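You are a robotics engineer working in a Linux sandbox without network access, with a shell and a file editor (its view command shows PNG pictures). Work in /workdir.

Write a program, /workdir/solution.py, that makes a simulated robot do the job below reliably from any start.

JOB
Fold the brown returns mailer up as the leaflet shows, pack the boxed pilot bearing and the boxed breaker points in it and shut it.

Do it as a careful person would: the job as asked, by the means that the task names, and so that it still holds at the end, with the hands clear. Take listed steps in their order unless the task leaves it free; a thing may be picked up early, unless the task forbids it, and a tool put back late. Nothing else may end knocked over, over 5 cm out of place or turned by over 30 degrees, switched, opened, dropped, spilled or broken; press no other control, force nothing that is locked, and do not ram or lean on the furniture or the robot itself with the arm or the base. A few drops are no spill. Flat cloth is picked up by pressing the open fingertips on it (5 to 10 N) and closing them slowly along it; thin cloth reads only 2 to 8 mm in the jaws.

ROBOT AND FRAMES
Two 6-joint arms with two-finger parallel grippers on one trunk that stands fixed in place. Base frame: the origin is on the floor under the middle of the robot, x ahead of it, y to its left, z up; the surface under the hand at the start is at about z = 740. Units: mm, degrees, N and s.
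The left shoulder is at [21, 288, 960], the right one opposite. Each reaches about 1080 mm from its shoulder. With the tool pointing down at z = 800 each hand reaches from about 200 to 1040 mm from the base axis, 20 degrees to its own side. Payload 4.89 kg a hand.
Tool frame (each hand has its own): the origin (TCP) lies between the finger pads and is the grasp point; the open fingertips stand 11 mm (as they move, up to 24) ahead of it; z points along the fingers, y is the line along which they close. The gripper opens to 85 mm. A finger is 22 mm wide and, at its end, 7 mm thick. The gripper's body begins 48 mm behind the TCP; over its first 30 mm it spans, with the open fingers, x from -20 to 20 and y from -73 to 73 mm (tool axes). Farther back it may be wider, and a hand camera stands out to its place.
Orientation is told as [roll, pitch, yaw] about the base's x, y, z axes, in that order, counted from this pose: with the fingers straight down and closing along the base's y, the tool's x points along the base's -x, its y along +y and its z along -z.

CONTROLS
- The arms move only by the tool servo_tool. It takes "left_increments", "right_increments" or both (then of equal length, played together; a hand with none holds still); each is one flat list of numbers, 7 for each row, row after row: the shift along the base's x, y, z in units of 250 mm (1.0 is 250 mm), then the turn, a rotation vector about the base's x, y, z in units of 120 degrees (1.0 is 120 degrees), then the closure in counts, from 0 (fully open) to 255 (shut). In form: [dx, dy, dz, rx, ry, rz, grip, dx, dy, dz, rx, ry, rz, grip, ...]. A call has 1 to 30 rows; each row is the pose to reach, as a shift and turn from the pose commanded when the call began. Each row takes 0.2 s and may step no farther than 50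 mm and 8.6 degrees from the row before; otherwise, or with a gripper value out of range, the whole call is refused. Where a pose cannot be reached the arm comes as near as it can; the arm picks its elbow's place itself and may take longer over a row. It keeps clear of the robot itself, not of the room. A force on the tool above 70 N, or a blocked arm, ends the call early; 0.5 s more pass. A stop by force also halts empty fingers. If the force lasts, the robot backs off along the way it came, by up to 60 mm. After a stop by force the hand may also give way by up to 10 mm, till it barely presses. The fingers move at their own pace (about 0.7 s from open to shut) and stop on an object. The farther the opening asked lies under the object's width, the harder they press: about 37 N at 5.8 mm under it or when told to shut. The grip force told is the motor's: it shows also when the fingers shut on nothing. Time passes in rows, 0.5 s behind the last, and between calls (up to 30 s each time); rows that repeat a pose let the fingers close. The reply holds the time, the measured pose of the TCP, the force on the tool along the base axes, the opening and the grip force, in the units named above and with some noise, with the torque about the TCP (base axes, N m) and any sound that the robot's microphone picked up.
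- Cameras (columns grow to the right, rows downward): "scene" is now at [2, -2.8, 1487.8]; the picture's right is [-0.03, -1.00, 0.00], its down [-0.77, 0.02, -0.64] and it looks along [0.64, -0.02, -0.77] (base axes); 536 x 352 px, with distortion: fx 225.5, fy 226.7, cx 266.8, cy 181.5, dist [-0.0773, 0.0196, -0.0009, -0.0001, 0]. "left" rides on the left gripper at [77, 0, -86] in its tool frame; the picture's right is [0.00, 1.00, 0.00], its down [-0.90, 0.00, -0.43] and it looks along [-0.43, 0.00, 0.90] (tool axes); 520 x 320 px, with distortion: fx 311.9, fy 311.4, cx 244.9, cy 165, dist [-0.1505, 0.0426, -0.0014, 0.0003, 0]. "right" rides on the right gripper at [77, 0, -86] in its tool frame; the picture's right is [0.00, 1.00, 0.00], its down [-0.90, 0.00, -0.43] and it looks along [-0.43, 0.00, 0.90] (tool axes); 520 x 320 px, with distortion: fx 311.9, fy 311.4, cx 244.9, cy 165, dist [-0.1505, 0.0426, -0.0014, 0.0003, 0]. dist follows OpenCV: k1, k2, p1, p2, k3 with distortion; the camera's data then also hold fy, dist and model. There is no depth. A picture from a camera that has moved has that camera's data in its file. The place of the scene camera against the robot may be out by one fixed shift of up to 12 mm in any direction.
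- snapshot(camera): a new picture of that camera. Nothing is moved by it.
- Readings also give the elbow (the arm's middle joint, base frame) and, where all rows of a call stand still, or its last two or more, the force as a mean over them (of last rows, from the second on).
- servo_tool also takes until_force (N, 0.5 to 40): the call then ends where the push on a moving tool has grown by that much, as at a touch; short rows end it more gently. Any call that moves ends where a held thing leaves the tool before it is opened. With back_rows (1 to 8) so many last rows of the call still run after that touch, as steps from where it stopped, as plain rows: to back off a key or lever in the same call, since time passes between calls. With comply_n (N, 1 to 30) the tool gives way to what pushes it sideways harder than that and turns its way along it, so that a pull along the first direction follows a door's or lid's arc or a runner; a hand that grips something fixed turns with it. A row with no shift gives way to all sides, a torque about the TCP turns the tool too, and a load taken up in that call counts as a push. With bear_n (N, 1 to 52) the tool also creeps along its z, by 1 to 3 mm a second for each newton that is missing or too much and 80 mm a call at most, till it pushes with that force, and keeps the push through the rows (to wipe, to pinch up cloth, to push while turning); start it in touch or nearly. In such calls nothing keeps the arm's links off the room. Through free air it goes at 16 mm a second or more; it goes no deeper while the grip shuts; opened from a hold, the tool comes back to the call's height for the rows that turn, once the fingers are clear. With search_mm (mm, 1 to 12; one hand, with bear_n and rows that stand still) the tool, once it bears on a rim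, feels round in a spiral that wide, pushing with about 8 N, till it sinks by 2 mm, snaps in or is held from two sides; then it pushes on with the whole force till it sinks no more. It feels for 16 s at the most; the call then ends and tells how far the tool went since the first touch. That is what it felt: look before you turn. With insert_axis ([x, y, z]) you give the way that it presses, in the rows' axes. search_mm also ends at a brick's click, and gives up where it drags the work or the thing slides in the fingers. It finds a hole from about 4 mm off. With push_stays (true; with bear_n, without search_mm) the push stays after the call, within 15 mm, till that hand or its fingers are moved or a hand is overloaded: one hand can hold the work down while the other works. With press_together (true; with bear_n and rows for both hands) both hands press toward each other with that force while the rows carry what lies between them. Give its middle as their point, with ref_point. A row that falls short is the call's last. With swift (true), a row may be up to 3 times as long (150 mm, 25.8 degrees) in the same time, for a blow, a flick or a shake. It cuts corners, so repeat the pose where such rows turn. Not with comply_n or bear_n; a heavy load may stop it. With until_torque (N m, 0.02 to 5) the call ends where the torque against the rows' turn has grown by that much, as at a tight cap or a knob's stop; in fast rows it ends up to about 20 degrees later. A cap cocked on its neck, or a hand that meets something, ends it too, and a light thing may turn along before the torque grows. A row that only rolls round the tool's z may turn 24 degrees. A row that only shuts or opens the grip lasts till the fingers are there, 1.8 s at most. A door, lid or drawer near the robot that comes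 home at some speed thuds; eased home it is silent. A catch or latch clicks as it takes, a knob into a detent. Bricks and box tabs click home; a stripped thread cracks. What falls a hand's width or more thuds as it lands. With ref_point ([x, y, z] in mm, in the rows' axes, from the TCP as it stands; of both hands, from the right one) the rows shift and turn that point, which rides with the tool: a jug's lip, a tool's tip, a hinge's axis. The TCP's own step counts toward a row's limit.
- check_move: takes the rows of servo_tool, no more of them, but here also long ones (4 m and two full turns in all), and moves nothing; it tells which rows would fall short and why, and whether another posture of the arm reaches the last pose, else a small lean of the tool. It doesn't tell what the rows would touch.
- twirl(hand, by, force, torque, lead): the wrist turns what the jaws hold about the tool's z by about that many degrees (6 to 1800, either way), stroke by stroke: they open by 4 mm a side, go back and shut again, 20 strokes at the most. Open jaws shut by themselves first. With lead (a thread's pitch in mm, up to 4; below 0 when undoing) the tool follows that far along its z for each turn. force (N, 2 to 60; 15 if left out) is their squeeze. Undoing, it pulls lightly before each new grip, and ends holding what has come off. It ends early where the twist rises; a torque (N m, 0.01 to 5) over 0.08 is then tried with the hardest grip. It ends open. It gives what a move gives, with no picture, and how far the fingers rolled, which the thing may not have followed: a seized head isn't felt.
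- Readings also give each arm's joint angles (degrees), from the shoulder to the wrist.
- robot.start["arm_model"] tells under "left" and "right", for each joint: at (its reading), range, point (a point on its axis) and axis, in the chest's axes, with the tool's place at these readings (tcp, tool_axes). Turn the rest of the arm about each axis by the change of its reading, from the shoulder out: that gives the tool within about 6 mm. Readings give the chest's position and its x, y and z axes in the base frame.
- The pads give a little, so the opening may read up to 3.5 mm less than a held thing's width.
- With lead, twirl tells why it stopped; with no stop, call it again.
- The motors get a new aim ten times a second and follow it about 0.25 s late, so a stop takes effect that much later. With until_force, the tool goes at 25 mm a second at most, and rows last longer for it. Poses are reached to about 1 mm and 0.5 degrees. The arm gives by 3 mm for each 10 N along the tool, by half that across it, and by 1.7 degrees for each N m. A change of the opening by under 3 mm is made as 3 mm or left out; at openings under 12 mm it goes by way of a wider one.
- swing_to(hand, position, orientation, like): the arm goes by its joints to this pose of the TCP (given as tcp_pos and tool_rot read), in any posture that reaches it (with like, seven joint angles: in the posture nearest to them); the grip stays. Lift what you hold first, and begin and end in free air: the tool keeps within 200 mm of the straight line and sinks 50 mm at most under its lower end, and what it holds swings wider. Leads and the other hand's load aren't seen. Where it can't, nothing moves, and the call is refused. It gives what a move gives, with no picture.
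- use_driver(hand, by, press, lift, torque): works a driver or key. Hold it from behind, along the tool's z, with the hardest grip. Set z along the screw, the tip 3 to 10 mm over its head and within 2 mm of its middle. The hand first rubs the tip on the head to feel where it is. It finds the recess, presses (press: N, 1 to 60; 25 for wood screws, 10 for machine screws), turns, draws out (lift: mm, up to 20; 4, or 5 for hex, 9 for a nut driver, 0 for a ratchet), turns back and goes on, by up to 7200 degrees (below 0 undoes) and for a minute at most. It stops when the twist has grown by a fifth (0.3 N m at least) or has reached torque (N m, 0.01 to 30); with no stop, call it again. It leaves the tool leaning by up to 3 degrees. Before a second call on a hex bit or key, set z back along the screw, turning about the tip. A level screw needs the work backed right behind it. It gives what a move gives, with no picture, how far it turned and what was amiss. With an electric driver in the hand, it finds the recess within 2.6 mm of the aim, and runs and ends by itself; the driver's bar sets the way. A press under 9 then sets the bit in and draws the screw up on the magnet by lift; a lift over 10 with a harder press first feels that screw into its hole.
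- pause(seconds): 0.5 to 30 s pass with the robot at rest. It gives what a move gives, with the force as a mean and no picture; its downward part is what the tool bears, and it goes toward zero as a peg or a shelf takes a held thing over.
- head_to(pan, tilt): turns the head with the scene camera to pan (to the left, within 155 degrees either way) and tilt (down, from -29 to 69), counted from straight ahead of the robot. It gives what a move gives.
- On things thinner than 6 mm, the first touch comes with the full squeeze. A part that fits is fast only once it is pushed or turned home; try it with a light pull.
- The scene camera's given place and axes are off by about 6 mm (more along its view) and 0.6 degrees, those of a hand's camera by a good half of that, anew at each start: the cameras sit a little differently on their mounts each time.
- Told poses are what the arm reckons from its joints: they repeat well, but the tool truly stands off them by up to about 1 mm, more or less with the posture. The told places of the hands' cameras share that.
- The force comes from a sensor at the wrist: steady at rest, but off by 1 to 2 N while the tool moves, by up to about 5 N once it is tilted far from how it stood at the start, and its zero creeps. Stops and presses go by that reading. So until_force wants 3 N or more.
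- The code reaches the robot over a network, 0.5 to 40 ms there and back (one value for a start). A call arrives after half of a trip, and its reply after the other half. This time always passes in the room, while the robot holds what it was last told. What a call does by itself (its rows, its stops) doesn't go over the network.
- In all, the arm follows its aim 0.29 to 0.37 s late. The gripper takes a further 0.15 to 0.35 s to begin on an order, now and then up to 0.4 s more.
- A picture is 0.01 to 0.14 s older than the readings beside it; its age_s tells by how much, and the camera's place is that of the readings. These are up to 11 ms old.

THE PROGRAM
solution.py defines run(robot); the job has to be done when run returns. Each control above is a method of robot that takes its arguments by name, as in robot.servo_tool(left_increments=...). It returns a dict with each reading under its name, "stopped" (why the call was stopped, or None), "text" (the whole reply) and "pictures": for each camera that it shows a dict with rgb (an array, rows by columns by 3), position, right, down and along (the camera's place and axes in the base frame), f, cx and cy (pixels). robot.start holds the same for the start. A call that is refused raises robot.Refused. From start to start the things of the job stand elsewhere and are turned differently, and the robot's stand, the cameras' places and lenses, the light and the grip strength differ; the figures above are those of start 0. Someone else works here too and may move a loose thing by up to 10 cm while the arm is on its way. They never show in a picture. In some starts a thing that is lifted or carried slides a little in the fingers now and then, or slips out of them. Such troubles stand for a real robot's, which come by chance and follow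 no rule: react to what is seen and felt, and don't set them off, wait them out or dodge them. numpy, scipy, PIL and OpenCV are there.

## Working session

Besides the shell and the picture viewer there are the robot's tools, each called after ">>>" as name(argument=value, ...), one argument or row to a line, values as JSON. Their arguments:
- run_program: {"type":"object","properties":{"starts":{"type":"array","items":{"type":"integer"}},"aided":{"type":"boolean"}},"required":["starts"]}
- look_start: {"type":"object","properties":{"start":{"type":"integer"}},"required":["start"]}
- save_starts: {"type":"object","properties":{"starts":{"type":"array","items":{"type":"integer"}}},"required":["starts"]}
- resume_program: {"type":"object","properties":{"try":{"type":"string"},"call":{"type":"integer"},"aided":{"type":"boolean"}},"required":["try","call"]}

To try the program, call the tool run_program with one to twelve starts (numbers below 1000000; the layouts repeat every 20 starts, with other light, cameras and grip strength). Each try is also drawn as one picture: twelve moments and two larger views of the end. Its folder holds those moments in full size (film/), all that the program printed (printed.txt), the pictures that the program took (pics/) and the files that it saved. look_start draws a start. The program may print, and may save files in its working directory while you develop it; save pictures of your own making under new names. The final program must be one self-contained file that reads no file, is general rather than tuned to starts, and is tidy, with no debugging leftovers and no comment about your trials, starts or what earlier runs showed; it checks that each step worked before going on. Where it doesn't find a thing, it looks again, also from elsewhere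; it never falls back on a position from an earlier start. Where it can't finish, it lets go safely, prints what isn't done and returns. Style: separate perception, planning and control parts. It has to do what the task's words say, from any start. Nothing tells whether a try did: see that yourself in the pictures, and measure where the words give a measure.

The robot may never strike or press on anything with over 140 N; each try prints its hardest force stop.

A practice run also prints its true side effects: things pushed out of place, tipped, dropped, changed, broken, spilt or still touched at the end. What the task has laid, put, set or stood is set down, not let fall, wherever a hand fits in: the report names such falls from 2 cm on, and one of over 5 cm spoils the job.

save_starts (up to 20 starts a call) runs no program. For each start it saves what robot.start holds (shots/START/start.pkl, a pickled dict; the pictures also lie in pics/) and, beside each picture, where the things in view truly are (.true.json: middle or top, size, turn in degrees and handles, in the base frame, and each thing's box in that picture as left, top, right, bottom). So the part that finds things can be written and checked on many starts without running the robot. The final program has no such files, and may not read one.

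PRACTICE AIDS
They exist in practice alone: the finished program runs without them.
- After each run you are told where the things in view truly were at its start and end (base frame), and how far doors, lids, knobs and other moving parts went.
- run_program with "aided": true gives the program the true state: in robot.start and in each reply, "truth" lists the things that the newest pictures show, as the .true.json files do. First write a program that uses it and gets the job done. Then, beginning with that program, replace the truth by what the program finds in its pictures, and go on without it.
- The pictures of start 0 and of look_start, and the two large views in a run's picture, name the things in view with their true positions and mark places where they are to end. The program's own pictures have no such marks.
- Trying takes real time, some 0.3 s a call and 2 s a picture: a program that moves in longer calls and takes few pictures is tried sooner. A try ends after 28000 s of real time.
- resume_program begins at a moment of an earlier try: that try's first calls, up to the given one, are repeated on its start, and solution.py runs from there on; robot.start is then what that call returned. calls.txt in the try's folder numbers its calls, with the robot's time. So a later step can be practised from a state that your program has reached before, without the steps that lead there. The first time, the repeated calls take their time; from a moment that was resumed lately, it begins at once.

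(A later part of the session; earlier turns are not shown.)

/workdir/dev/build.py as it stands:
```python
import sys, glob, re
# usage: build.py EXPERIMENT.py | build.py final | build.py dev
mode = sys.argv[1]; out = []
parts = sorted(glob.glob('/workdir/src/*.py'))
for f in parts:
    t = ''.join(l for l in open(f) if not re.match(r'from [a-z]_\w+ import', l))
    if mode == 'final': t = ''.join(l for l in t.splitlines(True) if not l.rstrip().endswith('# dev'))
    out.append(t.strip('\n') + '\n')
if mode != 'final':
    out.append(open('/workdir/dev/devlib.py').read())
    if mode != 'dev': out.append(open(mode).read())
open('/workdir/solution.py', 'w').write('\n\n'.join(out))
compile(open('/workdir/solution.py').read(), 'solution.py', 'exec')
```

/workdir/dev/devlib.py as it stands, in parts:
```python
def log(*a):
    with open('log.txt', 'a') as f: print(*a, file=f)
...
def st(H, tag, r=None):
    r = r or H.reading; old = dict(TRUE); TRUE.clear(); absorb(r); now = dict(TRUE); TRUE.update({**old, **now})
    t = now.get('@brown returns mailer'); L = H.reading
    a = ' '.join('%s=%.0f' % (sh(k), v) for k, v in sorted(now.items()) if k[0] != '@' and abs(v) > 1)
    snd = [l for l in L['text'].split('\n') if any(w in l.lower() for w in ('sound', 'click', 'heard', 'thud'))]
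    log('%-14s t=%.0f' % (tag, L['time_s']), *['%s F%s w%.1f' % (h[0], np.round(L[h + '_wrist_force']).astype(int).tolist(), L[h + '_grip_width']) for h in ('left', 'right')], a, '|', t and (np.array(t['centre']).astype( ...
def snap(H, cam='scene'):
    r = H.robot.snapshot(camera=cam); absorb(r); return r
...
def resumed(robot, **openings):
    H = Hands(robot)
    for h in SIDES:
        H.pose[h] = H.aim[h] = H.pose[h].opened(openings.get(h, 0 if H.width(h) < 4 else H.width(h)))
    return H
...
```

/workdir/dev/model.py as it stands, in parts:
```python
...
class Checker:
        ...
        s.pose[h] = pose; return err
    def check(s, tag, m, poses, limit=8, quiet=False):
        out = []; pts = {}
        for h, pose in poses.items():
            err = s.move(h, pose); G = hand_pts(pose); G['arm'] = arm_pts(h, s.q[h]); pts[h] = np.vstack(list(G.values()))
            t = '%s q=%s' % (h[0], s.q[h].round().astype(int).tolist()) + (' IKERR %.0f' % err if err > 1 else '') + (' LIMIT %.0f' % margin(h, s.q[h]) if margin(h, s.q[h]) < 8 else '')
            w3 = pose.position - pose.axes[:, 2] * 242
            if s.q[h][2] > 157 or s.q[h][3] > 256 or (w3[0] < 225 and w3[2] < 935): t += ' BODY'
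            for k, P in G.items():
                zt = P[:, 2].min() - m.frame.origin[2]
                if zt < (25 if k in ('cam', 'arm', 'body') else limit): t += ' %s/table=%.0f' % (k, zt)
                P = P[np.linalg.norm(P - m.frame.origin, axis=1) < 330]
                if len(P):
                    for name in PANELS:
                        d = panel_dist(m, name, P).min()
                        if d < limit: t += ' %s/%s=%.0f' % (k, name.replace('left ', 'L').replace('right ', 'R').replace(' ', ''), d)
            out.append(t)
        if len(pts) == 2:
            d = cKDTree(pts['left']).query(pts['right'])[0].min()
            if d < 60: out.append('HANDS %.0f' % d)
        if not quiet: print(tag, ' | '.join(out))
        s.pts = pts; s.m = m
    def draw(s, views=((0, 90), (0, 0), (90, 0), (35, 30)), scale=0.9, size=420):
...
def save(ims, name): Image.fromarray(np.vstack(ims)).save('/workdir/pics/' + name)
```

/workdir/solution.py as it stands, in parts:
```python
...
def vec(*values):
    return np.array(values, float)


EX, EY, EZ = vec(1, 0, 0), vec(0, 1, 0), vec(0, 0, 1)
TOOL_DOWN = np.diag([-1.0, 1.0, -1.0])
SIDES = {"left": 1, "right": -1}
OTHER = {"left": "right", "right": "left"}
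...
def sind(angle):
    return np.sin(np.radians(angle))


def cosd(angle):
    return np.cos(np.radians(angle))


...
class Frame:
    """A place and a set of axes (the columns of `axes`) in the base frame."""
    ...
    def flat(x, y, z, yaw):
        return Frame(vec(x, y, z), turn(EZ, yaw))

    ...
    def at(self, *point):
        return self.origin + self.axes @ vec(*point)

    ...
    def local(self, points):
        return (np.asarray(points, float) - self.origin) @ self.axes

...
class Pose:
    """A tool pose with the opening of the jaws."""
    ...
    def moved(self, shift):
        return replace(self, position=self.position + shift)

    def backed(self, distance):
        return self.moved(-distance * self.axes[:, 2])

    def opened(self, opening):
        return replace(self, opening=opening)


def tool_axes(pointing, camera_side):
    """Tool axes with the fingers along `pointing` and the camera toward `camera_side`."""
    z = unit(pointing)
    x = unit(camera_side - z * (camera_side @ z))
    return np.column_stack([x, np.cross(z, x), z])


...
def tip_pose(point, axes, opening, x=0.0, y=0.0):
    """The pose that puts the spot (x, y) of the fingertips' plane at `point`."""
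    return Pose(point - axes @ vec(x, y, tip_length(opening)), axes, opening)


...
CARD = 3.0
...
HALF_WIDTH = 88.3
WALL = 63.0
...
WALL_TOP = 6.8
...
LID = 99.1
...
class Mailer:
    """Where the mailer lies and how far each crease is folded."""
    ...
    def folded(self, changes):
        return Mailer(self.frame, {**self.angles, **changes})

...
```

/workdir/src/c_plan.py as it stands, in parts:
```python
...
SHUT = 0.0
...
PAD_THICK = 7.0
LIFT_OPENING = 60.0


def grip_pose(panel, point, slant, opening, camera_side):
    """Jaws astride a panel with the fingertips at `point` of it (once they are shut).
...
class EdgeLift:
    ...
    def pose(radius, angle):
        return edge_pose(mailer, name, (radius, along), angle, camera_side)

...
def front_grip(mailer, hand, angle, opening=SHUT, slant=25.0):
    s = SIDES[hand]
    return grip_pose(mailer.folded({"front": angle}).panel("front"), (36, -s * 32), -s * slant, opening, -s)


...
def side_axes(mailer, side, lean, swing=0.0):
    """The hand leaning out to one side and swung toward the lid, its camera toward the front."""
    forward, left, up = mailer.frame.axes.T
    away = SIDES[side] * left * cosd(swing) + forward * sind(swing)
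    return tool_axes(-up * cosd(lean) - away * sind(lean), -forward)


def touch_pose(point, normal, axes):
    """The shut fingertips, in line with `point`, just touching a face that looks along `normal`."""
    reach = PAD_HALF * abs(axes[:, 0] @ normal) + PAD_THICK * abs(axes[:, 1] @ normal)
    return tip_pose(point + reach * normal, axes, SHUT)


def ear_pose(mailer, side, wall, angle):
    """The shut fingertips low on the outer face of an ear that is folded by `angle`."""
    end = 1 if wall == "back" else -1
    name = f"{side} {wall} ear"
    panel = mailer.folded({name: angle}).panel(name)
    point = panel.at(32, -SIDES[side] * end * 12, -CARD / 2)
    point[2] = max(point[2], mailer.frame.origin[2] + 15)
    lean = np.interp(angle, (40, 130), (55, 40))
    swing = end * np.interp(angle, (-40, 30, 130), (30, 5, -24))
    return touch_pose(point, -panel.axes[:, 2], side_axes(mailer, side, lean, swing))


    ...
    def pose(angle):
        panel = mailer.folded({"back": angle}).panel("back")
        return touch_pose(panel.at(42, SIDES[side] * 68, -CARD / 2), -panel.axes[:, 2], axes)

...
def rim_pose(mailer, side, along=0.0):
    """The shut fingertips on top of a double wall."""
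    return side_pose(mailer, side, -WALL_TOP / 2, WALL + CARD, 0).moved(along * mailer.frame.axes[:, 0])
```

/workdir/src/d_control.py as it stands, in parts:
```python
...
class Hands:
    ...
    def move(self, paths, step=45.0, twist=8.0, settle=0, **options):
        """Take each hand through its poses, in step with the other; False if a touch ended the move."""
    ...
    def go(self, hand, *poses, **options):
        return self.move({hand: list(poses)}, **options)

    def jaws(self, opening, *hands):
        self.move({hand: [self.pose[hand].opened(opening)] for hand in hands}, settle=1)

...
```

```bash
cd /workdir; ls runs/036*/film; cut -c1-60 runs/036*/calls.txt | tail -22; cat > dev/c3.py <<'E'
from model import *
from c_plan import *
for side in SIDES:
  m = Mailer(Frame.flat(520, -50, 740, 0), {'front': 90, 'back': 88}); C = Checker(); ims=[]
  for wall in ('front', 'back'):
    for a in (-48 if wall=='back' else -20, 40, 90, 130, 150, 172):
        mm = m.folded({'%s %s ear' % (side, wall): max(a, -25)})
        C.check('%s %d' % (wall, a), mm, {side: ear_pose(m, side, wall, a), OTHER[side]: front_grip(m, OTHER[side], 90)}, 14)
    m = m.folded({'%s %s ear' % (side, wall): 88})
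E
cd dev; python3 c3.py
```

```text
00_122s.png
01_129s.png
02_136s.png
03_144s.png
04_153s.png
05_162s.png
06_162s.png
07_172s.png
08_183s.png
09_196s.png
10_204s.png
11_204s.png
71 144.3 s servo_tool
72 147.6 s servo_tool
73 148.9 s servo_tool
74 150.6 s servo_tool
75 152.6 s servo_tool
76 153.7 s servo_tool
77 157.4 s servo_tool
78 162.3 s servo_tool
79 164.6 s servo_tool
80 166.5 s servo_tool
81 171.6 s servo_tool
82 173.9 s servo_tool
83 176.1 s servo_tool
84 177.4 s servo_tool
85 178.9 s servo_tool
86 183.2 s servo_tool
87 189.1 s servo_tool
88 196.4 s servo_tool
89 200.1 s servo_tool
90 202.4 s servo_tool
91 203.5 s servo_tool
92 203.6 s snapshot
front -20 l q=[5, 50, 144, 228, 43, 29] pad/table=7 pad/Lfrontear=0 link/table=9 link/Lfrontear=2 | r q=[12, 22, 129, 157, 66, -77] pad/front=0 link/front=2
front 40 l q=[0, 39, 135, 176, 35, 3] pad/table=9 pad/Lfrontear=0 pad/Louter=6 link/table=10 link/Lfrontear=5 link/Louter=7 link/Linner=11 | r q=[12, 22, 129, 157, 66, -77] pad/front=0 link/front=2
front 90 l q=[6, 35, 121, 150, 44, 0] pad/table=9 pad/floor=10 pad/Lfrontear=0 pad/Louter=6 link/table=11 link/Lfrontear=3 link/Louter=8 | r q=[12, 22, 129, 157, 66, -77] pad/front=0 link/front=2
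front 130 l q=[12, 35, 113, 138, 51, 3] pad/table=8 pad/floor=5 pad/Lfrontear=0 pad/Louter=12 link/table=12 link/floor=9 link/Lfrontear=4 link/Louter=10 body/Lwing=7 | r q=[12, 22, 129, 157, 66, -77] pad/front=0 link/front=2
front 150 l q=[13, 35, 113, 139, 51, 4] pad/table=8 pad/floor=5 pad/Lfrontear=0 link/table=12 link/floor=9 link/Lfrontear=4 body/Lwing=8 | r q=[12, 22, 129, 157, 66, -77] pad/front=0 link/front=2
front 172 l q=[14, 35, 114, 140, 51, 5] pad/table=8 pad/floor=5 pad/front=5 pad/Lfrontear=0 link/table=12 link/floor=9 link/front=7 link/Lfrontear=5 body/Lwing=13 | r q=[12, 22, 129, 157, 66, -77] pad/front=0 link/front=2
back -48 l q=[4, 48, 89, 105, 42, -21] pad/table=6 pad/Lbackear=11 link/table=9 link/Lbackear=10 | r q=[12, 22, 129, 157, 66, -77] pad/front=0 link/front=2
back 40 l q=[0, 41, 120, 158, 35, -2] pad/table=9 pad/Lbackear=0 pad/Louter=6 link/table=10 link/Lbackear=5 link/Louter=7 link/Linner=11 | r q=[12, 22, 129, 157, 66, -77] pad/front=0 link/front=2
back 90 l q=[7, 40, 127, 186, 47, 18] pad/table=9 pad/floor=10 pad/Lbackear=0 pad/Louter=6 link/table=11 link/Lbackear=3 link/Louter=8 | r q=[12, 22, 129, 157, 66, -77] pad/front=0 link/front=2
back 130 l q=[14, 39, 126, 192, 60, 27] pad/table=9 pad/floor=6 pad/Lfrontear=6 pad/Lbackear=0 pad/Louter=13 link/table=12 link/floor=9 link/Lfrontear=0 link/Lbackear=4 link/Louter=11 | r q=[12, 22, 129, 157, 66, -77] pad/front=0 link/front=2
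back 150 l q=[15, 39, 125, 192, 60, 28] pad/table=9 pad/floor=6 pad/Lfrontear=11 pad/Lbackear=0 link/table=13 link/floor=10 link/Lfrontear=2 link/Lbackear=5 | r q=[12, 22, 129, 157, 66, -77] pad/front=0 link/front=2
back 172 l q=[16, 40, 122, 191, 60, 28] pad/table=9 pad/floor=6 pad/back=5 pad/Lbackear=0 link/table=13 link/floor=10 link/back=8 link/lid=11 link/Lfrontear=10 link/Lbackear=5 link/Lwing=12 | r q=[12, 22, 129, 157, 66, -77] pad/front=0 link/front=2
front -20 r q=[-15, 45, 153, 210, 36, 0] pad/table=7 pad/Rfrontear=0 link/table=9 link/Rfrontear=2 | l q=[24, 28, 120, 159, 67, -64] pad/front=0 link/front=2
front 40 r q=[-14, 32, 138, 153, 37, -22] pad/table=9 pad/Rfrontear=0 pad/Router=6 link/table=10 link/Rfrontear=5 link/Router=7 link/Rinner=11 | l q=[24, 28, 120, 159, 67, -64] pad/front=0 link/front=2
front 90 r q=[-5, 31, 125, 138, 46, -17] pad/table=9 pad/floor=10 pad/Rfrontear=0 pad/Router=6 link/table=11 link/Rfrontear=3 link/Router=8 | l q=[24, 28, 120, 159, 67, -64] pad/front=0 link/front=2
front 130 r q=[1, 30, 119, 131, 54, -10] pad/table=8 pad/floor=5 pad/Rfrontear=0 pad/Router=12 link/table=12 link/floor=9 link/Rfrontear=4 link/Router=10 body/Rwing=7 | l q=[24, 28, 120, 159, 67, -64] pad/front=0 link/front=2
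front 150 r q=[2, 30, 119, 132, 53, -9] pad/table=8 pad/floor=5 pad/Rfrontear=0 link/table=12 link/floor=9 link/Rfrontear=4 body/Rwing=8 | l q=[24, 28, 120, 159, 67, -64] pad/front=0 link/front=2
front 172 r q=[3, 30, 120, 133, 53, -8] pad/table=8 pad/floor=5 pad/front=5 pad/Rfrontear=0 link/table=12 link/floor=9 link/front=7 link/Rfrontear=5 body/Rwing=13 | l q=[24, 28, 120, 159, 67, -64] pad/front=0 link/front=2
back -48 r q=[-4, 45, 92, 99, 47, -32] pad/table=6 pad/Rbackear=11 link/table=9 link/Rbackear=10 | l q=[24, 28, 120, 159, 67, -64] pad/front=0 link/front=2
back 40 r q=[-11, 36, 122, 140, 37, -21] pad/table=9 pad/Rbackear=0 pad/Router=6 link/table=10 link/Rbackear=5 link/Router=7 link/Rinner=11 | l q=[24, 28, 120, 159, 67, -64] pad/front=0 link/front=2
back 90 r q=[-6, 35, 133, 174, 44, 1] pad/table=9 pad/floor=10 pad/Rbackear=0 pad/Router=6 link/table=11 link/Rbackear=3 link/Router=8 | l q=[24, 28, 120, 159, 67, -64] pad/front=0 link/front=2
back 130 r q=[1, 35, 134, 188, 54, 12] pad/table=9 pad/floor=6 pad/Rfrontear=6 pad/Rbackear=0 pad/Router=13 link/table=12 link/floor=9 link/Rfrontear=0 link/Rbackear=4 link/Router=11 | l q=[24, 28, 120, 159, 67, -64] pad/front=0 link/front=2
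back 150 r q=[2, 35, 133, 188, 55, 14] pad/table=9 pad/floor=6 pad/Rfrontear=11 pad/Rbackear=0 link/table=13 link/floor=10 link/Rfrontear=2 link/Rbackear=5 | l q=[24, 28, 120, 159, 67, -64] pad/front=0 link/front=2
back 172 r q=[3, 36, 131, 188, 55, 15] pad/table=9 pad/floor=6 pad/back=5 pad/Rbackear=0 link/table=13 link/floor=10 link/back=8 link/lid=11 link/Rfrontear=10 link/Rbackear=5 link/Rwing=12 | l q=[24, 28, 120, 159, 67, -64] pad/front=0 link/front=2
```

View /workdir/runs/036_start0/film.png

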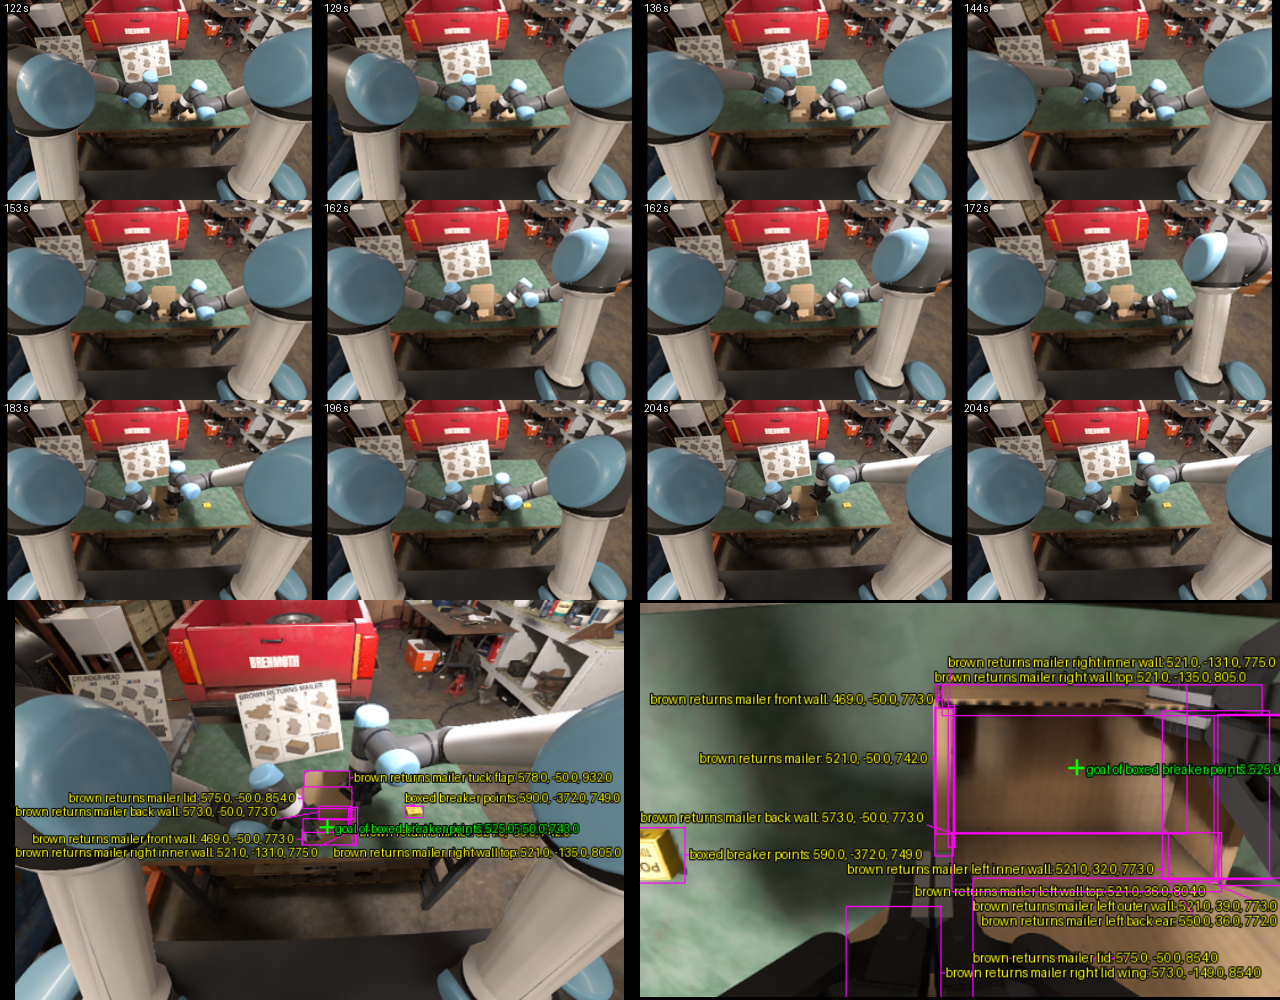

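```bash
cd /workdir; python3 - <<'E'
s=open('/workdir/src/c_plan.py').read()
s=s.replace("(30, 5, -24))","(30, 5, -18))")
s+='''

def side_grip(mailer, hand, opening=SHUT):
    """Jaws astride the hand's own double wall, leaning to the front, clear of the wing."""
    forward, _, up = mailer.frame.axes.T
    axes = tool_axes(-up * cosd(25) + forward * sind(25), -forward)
    return tip_pose(mailer.frame.at(-16, SIDES[hand] * (HALF_WIDTH - WALL_TOP / 2), 40), axes, 10.0).opened(opening)


def tuck_grip(mailer, hand, angle, opening=SHUT):
    """Jaws on the side edge of the tuck flap, so that a roll of the hand folds it."""
    s = SIDES[hand]
    return grip_pose(mailer.folded({"tuck": angle}).panel("tuck"), (30, s * 46), s * 90, opening, -s)


def wing_pose(mailer, side, angle):
    """The shut fingertips on the outer face of a wing that is folded by `angle`."""
    name = side + " wing"
    panel = mailer.folded({name: angle}).panel(name)
    swing = np.interp(angle, (-30, 30, 130), (25, 0, -22))
    return touch_pose(panel.at(38, -SIDES[side] * 58, -CARD / 2), -panel.axes[:, 2], side_axes(mailer, side, 80, swing))


def wing_push(mailer, side, top=180.0):
    """Poses that come in behind a wing, fold it flat onto the lid and leave it."""
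    push = [wing_pose(mailer, side, a) for a in np.linspace(-25, top, 18)]
    leave = [wing_pose(mailer, side, a) for a in np.linspace(160, 66, 5)]
    return [push[0].backed(50)] + push, leave + [leave[-1].backed(50)]


def ridge_pose(mailer, hand, lid, tuck, lean, opening, reach=None):
    """Open jaws over the ridge between lid and tuck flap, leaning to the front by `lean`.

    The rear fingertip lies on the lid, `reach` from the ridge, or else where the other one meets the flap.
    """
    forward, left, up = mailer.frame.axes.T
    axes = tool_axes(-up * cosd(lean) + forward * sind(lean), SIDES[hand] * left)
    rear, front = lid - lean, lean + 180.0 - lid - tuck
    if reach is None:
        across = opening - CARD / 2 * (1 / cosd(rear) + 1 / cosd(front))
        reach = across / (sind(rear) / cosd(rear) + sind(front) / cosd(front)) / cosd(rear)
    panel = mailer.folded({"back": 90.0, "lid": lid}).panel("lid")
    return tip_pose(panel.at(LID - reach, 0, -CARD / 2), axes, opening, y=np.sign(axes[:, 1] @ forward) * opening / 2)


def rim_pin(mailer, hand):
    """The shut fingertips on the outer edge of the hand's own double wall, leaning out of the lid's way."""
    s = SIDES[hand]
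    _, left, up = mailer.frame.axes.T
    axes = tool_axes(-up * cosd(28) - s * left * sind(28), s * left)
    return tip_pose(mailer.frame.at(-10, s * (HALF_WIDTH + CARD / 2), WALL + CARD), axes, SHUT, x=-4.0)


def item_rest(mailer, hand, offset, width, tilt):
    """A part `width` wide on its lower edge in the half of the box across from the hand, which leans by `tilt`."""
    s = SIDES[hand]
    axes = side_axes(mailer, hand, tilt)
    edge = mailer.frame.at(0, -s * (offset - width / 2), CARD)
    return tip_pose(edge, axes, width, y=s * width / 2).backed(ITEM_TIP_HEIGHT)
'''
s=s.replace("LIFT_OPENING = 60.0\n","LIFT_OPENING = 60.0\nITEM_TIP_HEIGHT = 5.0\n")
open('/workdir/src/c_plan.py','w').write(s)
E
cat > dev/c5.py <<'E'
from model import *
from c_plan import *
A = {'front': 90, 'back': 90}
for sd in SIDES:
    for k in ('front ear', 'back ear', 'outer', 'top', 'inner'): A[sd + ' ' + k] = 90
m = Mailer(Frame.flat(520, -50, 740, 0), A); C = Checker(); ims = []
C.check('yellow', m, {'right': item_rest(m, 'right', 42, 36, 20).opened(42)}, 10)
C.check('blue', m, {'left': item_rest(m, 'left', 24, 52, 14).opened(58)}, 10)
C = Checker()
for t in (0, 60, 115):
    C.check('tuck %d' % t, m.folded({'tuck': t}), {'left': side_grip(m, 'left', 10), 'right': tuck_grip(m, 'right', t, 3)}, 14)
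ims.append(C.draw())
m = m.folded({'tuck': 60})
for a in (-25, 30, 90, 130, 175):
    C.check('wing %d' % a, m.folded({'right wing': max(a, 0)}), {'left': side_grip(m, 'left', 10), 'right': wing_pose(m, 'right', a)}, 14)
m = m.folded({'right wing': 88}); C = Checker()
for a in (-25, 30, 90, 130, 175):
    C.check('wing %d' % a, m.folded({'left wing': max(a, 0)}), {'right': side_grip(m, 'right', 10 if a > 0 else 30), 'left': wing_pose(m, 'left', a)}, 14)
ims.append(C.draw())
m = m.folded({'left wing': 88}); C = Checker()
for lid, tuck, lean, w, reach in ((0, 58, -30, 85, 30), (15, 58, -30, 85, 30), (30, 58, -30, 85, 30), (30, 58, -24, 66, None), (38, 80, -10, 62, None), (45, 100, 4, 56, None), (50, 112, 14, 48, None), (58, 114, 22, 42, None), (66, 112, 28, 38, None)):
    p = ridge_pose(m, 'left', lid, tuck, lean, w, reach)
    C.check('lid %d' % lid, m.folded({'lid': lid, 'tuck': tuck}), {'right': rim_pin(m, 'right'), 'left': p}, 10)
    if lid in (15, 58): ims.append(C.draw())
save(ims, 'c5.png')
E
cd dev; python3 c5.py
```

```text
yellow r q=[21, 33, 114, 154, 71, 22] pad/table=5 pad/floor=2 link/floor=7
blue l q=[31, 38, 102, 147, 78, 31] pad/table=7 pad/floor=4 link/floor=9
tuck 0 l q=[34, 30, 122, 173, 104, 31] pad/front=10 pad/Lfrontear=3 pad/Lbackear=13 pad/Louter=0 pad/Ltop=2 pad/Linner=0 link/front=2 link/Lfrontear=9 link/Louter=5 link/Ltop=6 link/Linner=6 | r q=[-9, 32, 104, 47, 9, 0] pad/tuck=0 link/tuck=6
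tuck 60 l q=[34, 30, 122, 173, 104, 31] pad/front=10 pad/Lfrontear=3 pad/Lbackear=13 pad/Louter=0 pad/Ltop=2 pad/Linner=0 link/front=2 link/Lfrontear=9 link/Louter=5 link/Ltop=6 link/Linner=6 | r q=[-9, 31, 109, 51, 9, -60] pad/tuck=0 link/lid=14 link/tuck=6
tuck 115 l q=[34, 30, 122, 173, 104, 31] pad/front=10 pad/Lfrontear=3 pad/Lbackear=13 pad/Louter=0 pad/Ltop=2 pad/Linner=0 link/front=2 link/Lfrontear=9 link/Louter=5 link/Ltop=6 link/Linner=6 | r q=[-9, 34, 110, 55, 9, -115] pad/lid=12 pad/tuck=0 pad/Rwing=12 link/lid=7 link/tuck=6 link/Rwing=0 body/Rwing=6
wing -25 l q=[34, 30, 122, 173, 104, 31] pad/front=10 pad/Lfrontear=3 pad/Lbackear=13 pad/Louter=0 pad/Ltop=2 pad/Linner=0 link/front=2 link/Lfrontear=9 link/Louter=5 link/Ltop=6 link/Linner=6 | r q=[-10, 45, 86, 59, 34, -71]
wing 30 l q=[34, 30, 122, 173, 104, 31] pad/front=10 pad/Lfrontear=3 pad/Lbackear=13 pad/Louter=0 pad/Ltop=2 pad/Linner=0 link/front=2 link/Lfrontear=9 link/Louter=5 link/Ltop=6 link/Linner=6 | r q=[-16, 31, 116, 89, 19, -59] pad/Rwing=0 link/Rwing=5
wing 90 l q=[34, 30, 122, 173, 104, 31] pad/front=10 pad/Lfrontear=3 pad/Lbackear=13 pad/Louter=0 pad/Ltop=2 pad/Linner=0 link/front=2 link/Lfrontear=9 link/Louter=5 link/Ltop=6 link/Linner=6 | r q=[-14, 35, 138, 166, 10, -9] pad/Rwing=0 link/Rwing=6
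wing 130 l q=[34, 30, 122, 173, 104, 31] pad/front=10 pad/Lfrontear=3 pad/Lbackear=13 pad/Louter=0 pad/Ltop=2 pad/Linner=0 link/front=2 link/Lfrontear=9 link/Louter=5 link/Ltop=6 link/Linner=6 | r q=[-10, 52, 133, 235, 16, 47] pad/Rwing=0 link/Rwing=6 arm/table=22
wing 175 l q=[34, 30, 122, 173, 104, 31] pad/front=10 pad/Lfrontear=3 pad/Lbackear=13 pad/Louter=0 pad/Ltop=2 pad/Linner=0 link/front=2 link/Lfrontear=9 link/Louter=5 link/Ltop=6 link/Linner=6 | r q=[-7, 53, 129, 237, 18, 53] pad/lid=3 pad/Rwing=0 link/lid=8 link/Rwing=5 arm/table=15
wing -25 r q=[23, 25, 133, 181, 99, 21] pad/front=10 pad/Rfrontear=13 pad/Router=10 pad/Rtop=12 pad/Rinner=10 link/front=3 | l q=[-1, 46, 85, 65, 26, -64]
wing 30 r q=[23, 25, 133, 181, 99, 21] pad/front=10 pad/Rfrontear=3 pad/Rbackear=13 pad/Router=0 pad/Rtop=2 pad/Rinner=0 link/front=2 link/Rfrontear=9 link/Router=5 link/Rtop=6 link/Rinner=6 | l q=[-5, 35, 121, 130, 11, -26] pad/Lwing=0 link/Lwing=5
wing 90 r q=[23, 25, 133, 181, 99, 21] pad/front=10 pad/Rfrontear=3 pad/Rbackear=13 pad/Router=0 pad/Rtop=2 pad/Rinner=0 link/front=2 link/Rfrontear=9 link/Router=5 link/Rtop=6 link/Rinner=6 | l q=[0, 52, 126, 230, 16, 51] pad/Lwing=0 link/Lwing=6 arm/table=20
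wing 130 r q=[23, 25, 133, 181, 99, 21] pad/front=10 pad/Rfrontear=3 pad/Rbackear=13 pad/Router=0 pad/Rtop=2 pad/Rinner=0 link/front=2 link/Rfrontear=9 link/Router=5 link/Rtop=6 link/Rinner=6 | l q=[5, 54, 124, 247, 29, 67] pad/Lwing=0 link/Lwing=6 arm/table=7
wing 175 r q=[23, 25, 133, 181, 99, 21] pad/front=10 pad/Rfrontear=3 pad/Rbackear=13 pad/Router=0 pad/Rtop=2 pad/Rinner=0 link/front=2 link/Rfrontear=9 link/Router=5 link/Rtop=6 link/Rinner=6 | l q=[7, 55, 120, 245, 31, 69] pad/lid=3 pad/Lwing=0 link/lid=8 link/Lwing=5 arm/table=7
lid 0 r q=[2, 19, 127, 147, 62, -87] pad/Router=1 pad/Rtop=1 pad/Rinner=5 link/Router=7 link/Rtop=7 | l q=[28, 43, 64, 80, 76, -65] pad/lid=0 link/lid=9
lid 15 r q=[2, 19, 127, 147, 62, -87] pad/Router=1 pad/Rtop=1 pad/Rinner=5 link/Router=7 link/Rtop=7 | l q=[28, 41, 68, 82, 76, -65] pad/lid=0 pad/tuck=7 link/lid=10
lid 30 r q=[2, 19, 127, 147, 62, -87] pad/Rwing=4 pad/Router=1 pad/Rtop=1 pad/Rinner=5 link/Rwing=9 link/Router=7 link/Rtop=7 | l q=[29, 39, 71, 84, 76, -64] pad/lid=0 link/lid=9
lid 30 r q=[2, 19, 127, 147, 62, -87] pad/Rwing=4 pad/Router=1 pad/Rtop=1 pad/Rinner=5 link/Rwing=9 link/Router=7 link/Rtop=7 | l q=[30, 37, 75, 91, 78, -62] pad/lid=0 pad/tuck=2 link/lid=9
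lid 38 r q=[2, 19, 127, 147, 62, -87] pad/Rwing=3 pad/Router=1 pad/Rtop=1 pad/Rinner=5 link/Rwing=9 link/Router=7 link/Rtop=7 | l q=[32, 32, 87, 111, 85, -58] pad/lid=0 pad/tuck=2 link/lid=10
lid 45 r q=[2, 19, 127, 147, 62, -87] pad/Rwing=4 pad/Router=1 pad/Rtop=1 pad/Rinner=5 link/Rwing=9 link/Router=7 link/Rtop=7 | l q=[36, 29, 98, 130, 92, -54] pad/lid=0 pad/tuck=1 link/lid=9
lid 50 r q=[2, 19, 127, 147, 62, -87] pad/Rwing=4 pad/Router=1 pad/Rtop=1 pad/Rinner=5 link/Rwing=9 link/Router=7 link/Rtop=7 | l q=[38, 28, 104, 143, 99, -53] pad/lid=0 pad/tuck=1 link/lid=9
lid 58 r q=[2, 19, 127, 147, 62, -87] pad/Rwing=4 pad/Router=1 pad/Rtop=1 pad/Rinner=5 link/Rwing=10 link/Router=7 link/Rtop=7 | l q=[41, 28, 109, 154, 104, -51] pad/lid=0 pad/tuck=1 link/lid=9
lid 66 r q=[2, 19, 127, 147, 62, -87] pad/Rwing=4 pad/Router=1 pad/Rtop=1 pad/Rinner=5 link/Rwing=10 link/Router=7 link/Rtop=7 | l q=[43, 30, 112, 163, 109, -51] pad/front=8 pad/lid=0 pad/tuck=1 link/lid=9
```

View /workdir/pics/c5.png

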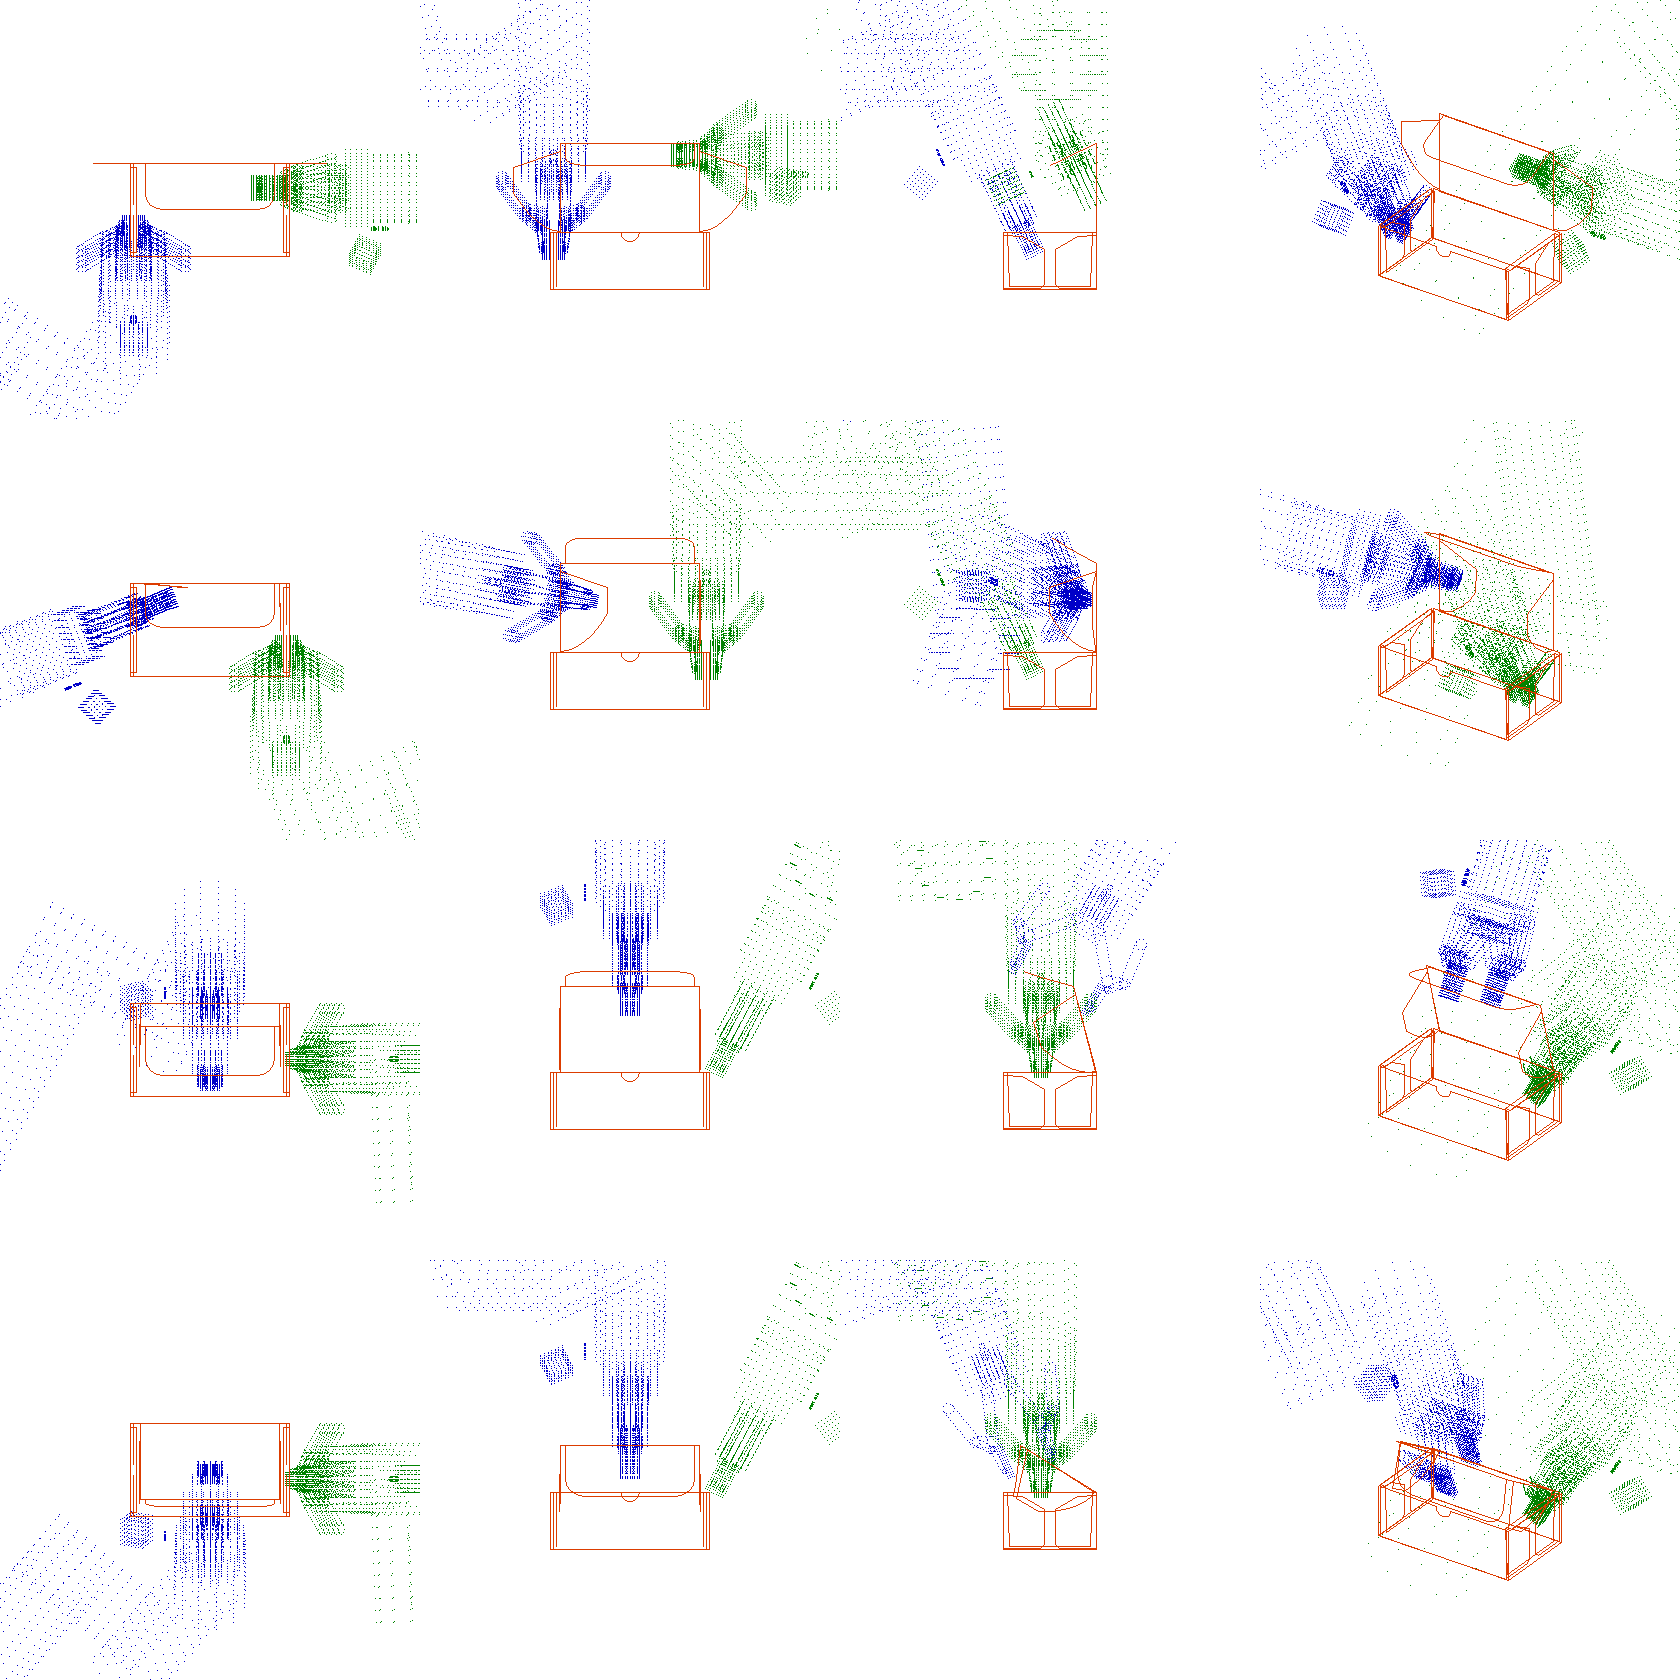

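```bash
cd /workdir; python3 - <<'E'
s=open('/workdir/src/c_plan.py').read()
a=s.index('def tuck_grip'); b=s.index('def wing_pose')
s=s[:a]+'''def tuck_grip(mailer, hand, lid, tuck, opening=SHUT):
    """Jaws on the tuck flap, from its free edge."""
    return grip_pose(mailer.folded({"lid": lid, "tuck": tuck}).panel("tuck"), (24, 0), 0, opening, SIDES[hand])


'''+s[b:]
s=s.replace("side_axes(mailer, side, 80, swing)","side_axes(mailer, side, 58, swing)").replace("(25, 0, -22))","(25, 0, -26))")
s=s.replace("tip_pose(mailer.frame.at(-16, SIDES[hand] * (HALF_WIDTH - WALL_TOP / 2), 40), axes, 10.0)","tip_pose(mailer.frame.at(-14, SIDES[hand] * (HALF_WIDTH - WALL_TOP / 2), 43), axes, 10.0)")
open('/workdir/src/c_plan.py','w').write(s)
s=open('/workdir/dev/model.py').read()
s=s.replace("                        if d < limit: t +=","                        if d < limit and not (k in ('pad', 'link') and any(x in name for x in skip.get(h, ()))): t +=").replace("limit=8, quiet=False)","limit=8, quiet=False, skip={})")
open('/workdir/dev/model.py','w').write(s)
E
cat > dev/c5.py <<'E'
from model import *
from c_plan import *
A = {'front': 90, 'back': 90}
for sd in SIDES:
    for k in ('front ear', 'back ear', 'outer', 'top', 'inner'): A[sd + ' ' + k] = 90
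W = ('ear', 'outer', 'top', 'inner')
for x in (510, 590):
  print(x); m = Mailer(Frame.flat(x, 0, 740, 0), A).folded({'right wing': 88}); C = Checker()
  for a in (-25, 90, 130, 175):
    C.check('wing %d' % a, m.folded({'left wing': max(a, 0)}), {'right': side_grip(m, 'right', 10 if a > 0 else 30), 'left': wing_pose(m, 'left', a)}, 14, skip={'right': W, 'left': ('wing',)})
  m = m.folded({'left wing': 88}); C = Checker()
  for lid, tuck in ((0, 0), (-20, 55), (-45, 110), (-35, 110), (10, 55)):
    C.check('tuck %d' % tuck, m.folded({'lid': lid, 'tuck': tuck}), {'right': rim_pin(m, 'right'), 'left': tuck_grip(m, 'left', lid, tuck, 3)}, 14, skip={'right': W, 'left': ('tuck',)})
E
cd dev; python3 c5.py
```

```text
510
wing -25 r q=[29, 26, 129, 177, 102, 27] pad/front=13 link/front=6 | l q=[-3, 33, 97, 96, 40, -29]
wing 90 r q=[29, 26, 129, 177, 102, 27] pad/front=13 link/front=6 | l q=[-2, 26, 137, 183, 34, 16]
wing 130 r q=[29, 26, 129, 177, 102, 27] pad/front=13 link/front=6 | l q=[4, 31, 137, 206, 43, 33]
wing 175 r q=[29, 26, 129, 177, 102, 27] pad/front=13 link/front=6 | l q=[6, 33, 133, 206, 44, 35] pad/lid=3 link/lid=8 link/tuck=12
tuck 0 r q=[9, 21, 126, 151, 62, -80] | l q=[28, 25, 88, 113, 90, -62]
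tuck 55 r q=[9, 21, 126, 151, 62, -80] | l q=[35, 23, 109, 162, 109, -60]
tuck 110 r q=[9, 21, 126, 151, 62, -80] | l q=[39, 43, 112, 215, 125, -71]
tuck 110 r q=[9, 21, 126, 151, 62, -80] | l q=[41, 49, 111, 231, 129, -77]
tuck 55 r q=[9, 21, 126, 151, 62, -80] pad/Rwing=13 | l q=[46, 36, 122, 214, 131, -66]
590
wing -25 r q=[25, 31, 119, 173, 100, 23] pad/front=13 link/front=6 | l q=[-2, 42, 82, 89, 40, -29]
wing 90 r q=[25, 31, 119, 173, 100, 23] pad/front=13 link/front=6 | l q=[-2, 31, 124, 176, 35, 16]
wing 130 r q=[25, 31, 119, 173, 100, 23] pad/front=13 link/front=6 | l q=[3, 35, 125, 198, 42, 32]
wing 175 r q=[25, 31, 119, 173, 100, 23] pad/front=13 link/front=6 | l q=[5, 37, 121, 197, 43, 34] pad/lid=3 link/lid=8 link/tuck=12
tuck 0 r q=[7, 27, 114, 145, 62, -82] | l q=[25, 33, 75, 108, 90, -65]
tuck 55 r q=[7, 27, 114, 145, 62, -82] | l q=[31, 29, 99, 160, 107, -64]
tuck 110 r q=[7, 27, 114, 145, 62, -82] | l q=[34, 47, 103, 211, 120, -74]
tuck 110 r q=[7, 27, 114, 145, 62, -82] | l q=[35, 52, 102, 226, 124, -80]
tuck 55 r q=[7, 27, 114, 145, 62, -82] pad/Rwing=13 | l q=[39, 39, 114, 212, 125, -71]
```

```bash
cd /workdir; cat > dev/e7.py <<'E'
def run(robot):
    H = resumed(robot); m = Mailer(Frame.flat(521, -50, 740, 0), {'front': 90, 'back': 90})
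    rim = rim_pose(m, 'right')
    H.move({'left': [front_grip(m, 'left', 90)], 'right': [rim.moved(5 * EZ)]})
    H.go('right', rim.moved(-11 * EZ), step=4, settle=2); st(H, 'pressed')
    H.go('right', rim.moved(60 * EZ)); H.jaws(24, 'left'); H.go('left', H.pose['left'].backed(70), Pose(vec(600, 300, 950), TOOL_DOWN, 85)); st(H, 'free')
    for hand, (x, y, yaw), w, off, tilt in (('right', (590, -372, -87), 36, 42, 20), ('left', (669, 228, -38 + 180), 52, 25, 14)):
        axes = tool_axes(-EZ, vec(cosd(yaw), sind(yaw), 0))
        g = tip_pose(vec(x, y, 740 + ITEM_TIP_HEIGHT), axes, w).opened(w + 24)
        H.go(hand, g.backed(110), g.backed(25)); H.go(hand, g, step=12); H.jaws(SHUT, hand); st(H, 'picked')
        p = item_rest(m, hand, off, w, tilt).opened(SHUT)
        H.go(hand, g.opened(SHUT).backed(90), p.backed(100), step=30); st(H, 'carried')
        H.go(hand, p.backed(15), step=20); H.go(hand, p, step=5, settle=1); st(H, 'down')
        H.go(hand, p.opened(w + 7), settle=3); st(H, 'released')
        H.go(hand, p.opened(w + 7).backed(20), p.opened(w + 7).backed(110), step=15); st(H, 'out'); r = snap(H, hand)
        log([(t['name'], m.frame.local(t['centre']).round(), t['yaw'], t['tilt']) for t in r['truth'] if 'boxed' in t['name']])
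        H.go(hand, Pose(vec(520, SIDES[hand] * 300 - 50, 930), TOOL_DOWN, 40))
    for side in ('right', 'left'):
        holder = OTHER[side]; g = side_grip(m, holder, 30); push, leave = wing_push(m, side)
        H.go(holder, g.backed(60).moved(30 * EZ), g.backed(45)); H.go(holder, g, step=15); H.jaws(SHUT, holder); st(H, 'held')
        if side == 'left': H.jaws(30, side); H.go(side, H.pose[side].backed(60), H.pose[side].backed(60).moved(vec(0, 120, 30)))
        H.go(side, push[0].moved(vec(0, SIDES[side] * 30, 30)), push[0]); H.go(side, *push[1:11], step=15); st(H, 'wing half')
        H.go(side, *push[11:], step=12, settle=1); st(H, 'wing pushed')
        H.go(side, *leave, step=25); st(H, 'wing left')
    snap(H)
E
python3 dev/build.py dev/e7.py
```

```text
(no output)
```

>>> resume_program(
  try="036_start0",
  call=91,
  aided=true,
)

```text
start 0: the program crashed; ended at 245 s after 20 calls; force stops 1, the hardest at 90 N; side effects: rb bearing is still touched; return box left dust is still touched; picture: runs/037_start0/film.png
truly, at the start (base frame, mm): brown returns mailer middle [596.0, -83.0, 741.0], turned -93.0 degrees; boxed pilot bearing middle [669.0, 228.0, 749.0], turned -128.0 degrees; brown returns mailer inside top [600.0, -83.0, 743.0], turned -93.0 degrees; boxed breaker points middle [590.0, -372.0, 749.0], turned -87.0 degrees; brown returns mailer left inner wall middle [606.0, 106.0, 741.0], turned to -0.0 degrees (shut 90.0, open 0.0); brown returns mailer left wall top middle [604.0, 72.0, 741.0], turned to -0.0 degrees (shut 90.0, open 0.0); brown returns mailer left front ear middle [520.0, 29.0, 741.0], turned to -0.0 degrees (shut 90.0, open 0.0); brown returns mailer left outer wall middle [602.0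, 37.0, 741.0], turned to -0.0 degrees (shut 90.0, open 0.0); brown returns mailer right inner wall middle [586.0, -271.0, 741.0], turned to -0.0 degrees (shut 90.0, open 0.0); brown returns mailer right wall top middle [587.0, -237.0, 741.0], turned to -0.0 degrees (shut 90.0, open 0.0); brown returns mailer left back ear middle [683.0, 20.0, 741.0], turned to 0.0 degrees (shut 90.0, open 0.0); brown returns mailer right outer wall middle [589.0, -202.0, 741.0], turned to -0.0 degrees (shut 90.0, open 0.0); brown returns mailer front wall middle [513.0, -78.0, 741.0], turned to 0.0 degrees (shut 90.0, open 0.0); brown returns mailer right back ear middle [671.0, -194.0, 741.0], turned to 0.0 degrees (shut 90.0, open 0.0); brown returns mailer right front ear middle [508.0, -186.0, 741.0], turned to -0.0 degrees (shut 90.0, open 0.0); brown returns mailer left lid wing middle [765.0, 9.0, 741.0], turned to 0.0 degrees (shut 90.0, open 0.0)
truly, at the end (base frame, mm): brown returns mailer middle [483.0, -219.0, 742.0], turned -80.0 degrees; boxed pilot bearing middle [527.0, -62.0, 829.0], turned -93.0 degrees; brown returns mailer inside top [487.0, -218.0, 743.0], turned -80.0 degrees; boxed breaker points middle [479.0, -183.0, 752.0], turned -178.0 degrees; brown returns mailer left lid wing middle [516.0, -111.0, 854.0], turned to 1.4 degrees (shut 90.0, open 0.0); brown returns mailer right lid wing middle [550.0, -308.0, 854.0], turned to 6.6 degrees (shut 90.0, open 0.0); brown returns mailer left wall top middle [468.0, -135.0, 804.0], turned to 93.6 degrees (shut 90.0, open 0.0); brown returns mailer left outer wall middle [467.0, -132.0, 773.0], turned to 89.6 degrees (shut 90.0, open 0.0); brown returns mailer left inner wall middle [469.0, -139.0, 773.0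], turned to 85.7 degrees (shut 90.0, open 0.0); brown returns mailer right wall top middle [498.0, -303.0, 804.0], turned to 94.0 degrees (shut 90.0, open 0.0); brown returns mailer left front ear middle [440.0, -140.0, 772.0], turned to 89.4 degrees (shut 90.0, open 0.0); brown returns mailer tuck flap middle [537.0, -209.0, 932.0], turned to 0.0 degrees (shut 90.0, open 0.0); brown returns mailer lid middle [534.0, -210.0, 854.0], turned to -3.3 degrees (shut 90.0, open 0.0); brown returns mailer right outer wall middle [499.0, -306.0, 773.0], turned to 89.6 degrees (shut 90.0, open 0.0); brown returns mailer right inner wall middle [498.0, -299.0, 773.0], turned to 85.4 degrees (shut 90.0, open 0.0); brown returns mailer right back ear middle [526.0, -298.0, 771.0], turned to 89.5 degrees (shut 90.0, open 0.0)
truly, parts that move: brown returns mailer left inner wall turns from 90 (shut) to 0 (open) degrees: -0 at the start, -0 to 85.7 on the way, 85.7 at the end; brown returns mailer left wall top turns from 90 (shut) to 0 (open) degrees: -0 at the start, -0 to 94.2 on the way, 93.6 at the end; brown returns mailer left front ear turns from 90 (shut) to 0 (open) degrees: -0 at the start, -0 to 89.5 on the way, 89.4 at the end; brown returns mailer left outer wall turns from 90 (shut) to 0 (open) degrees: -0 at the start, -0 to 89.6 on the way, 89.6 at the end; brown returns mailer right inner wall turns from 90 (shut) to 0 (open) degrees: -0 at the start, -0 to 108.8 on the way, 85.4 at the end; brown returns mailer right wall top turns from 90 (shut) to 0 (open) degrees: -0 at the start, -0 to 98 on the way, 94 at the end; brown returns mailer left back ear turns from 90 (shut) to 0 (open) degrees: 0 at the start, 0 to 89.4 on the way, 89.4 at the end; brown returns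 mailer right outer wall turns from 90 (shut) to 0 (open) degrees: -0 at the start, -0 to 90.4 on the way, 89.6 at the end
Traceback (most recent call last):
  File "solution.py", line 617, in run
    H.go(hand, p.backed(15), step=20); H.go(hand, p, step=5, settle=1); st(H, 'down')
    ~~~~^^^^^^^^^^^^^^^^^^^^^^^^^^^^^
  File "solution.py", line 556, in go
    return self.move({hand: list(poses)}, **options)
           ~~~~~~~~~^^^^^^^^^^^^^^^^^^^^^^^^^^^^^^^^
  File "solution.py", line 513, in move
    raise Trouble(f"a move was cut short ({stopped})")
<run_path>.Trouble: a move was cut short (stopped in row 5 (left hand): the force on the tool passed its limit at 90 N (the readings are from after the stop); the commanded pose is now the measured one)
```

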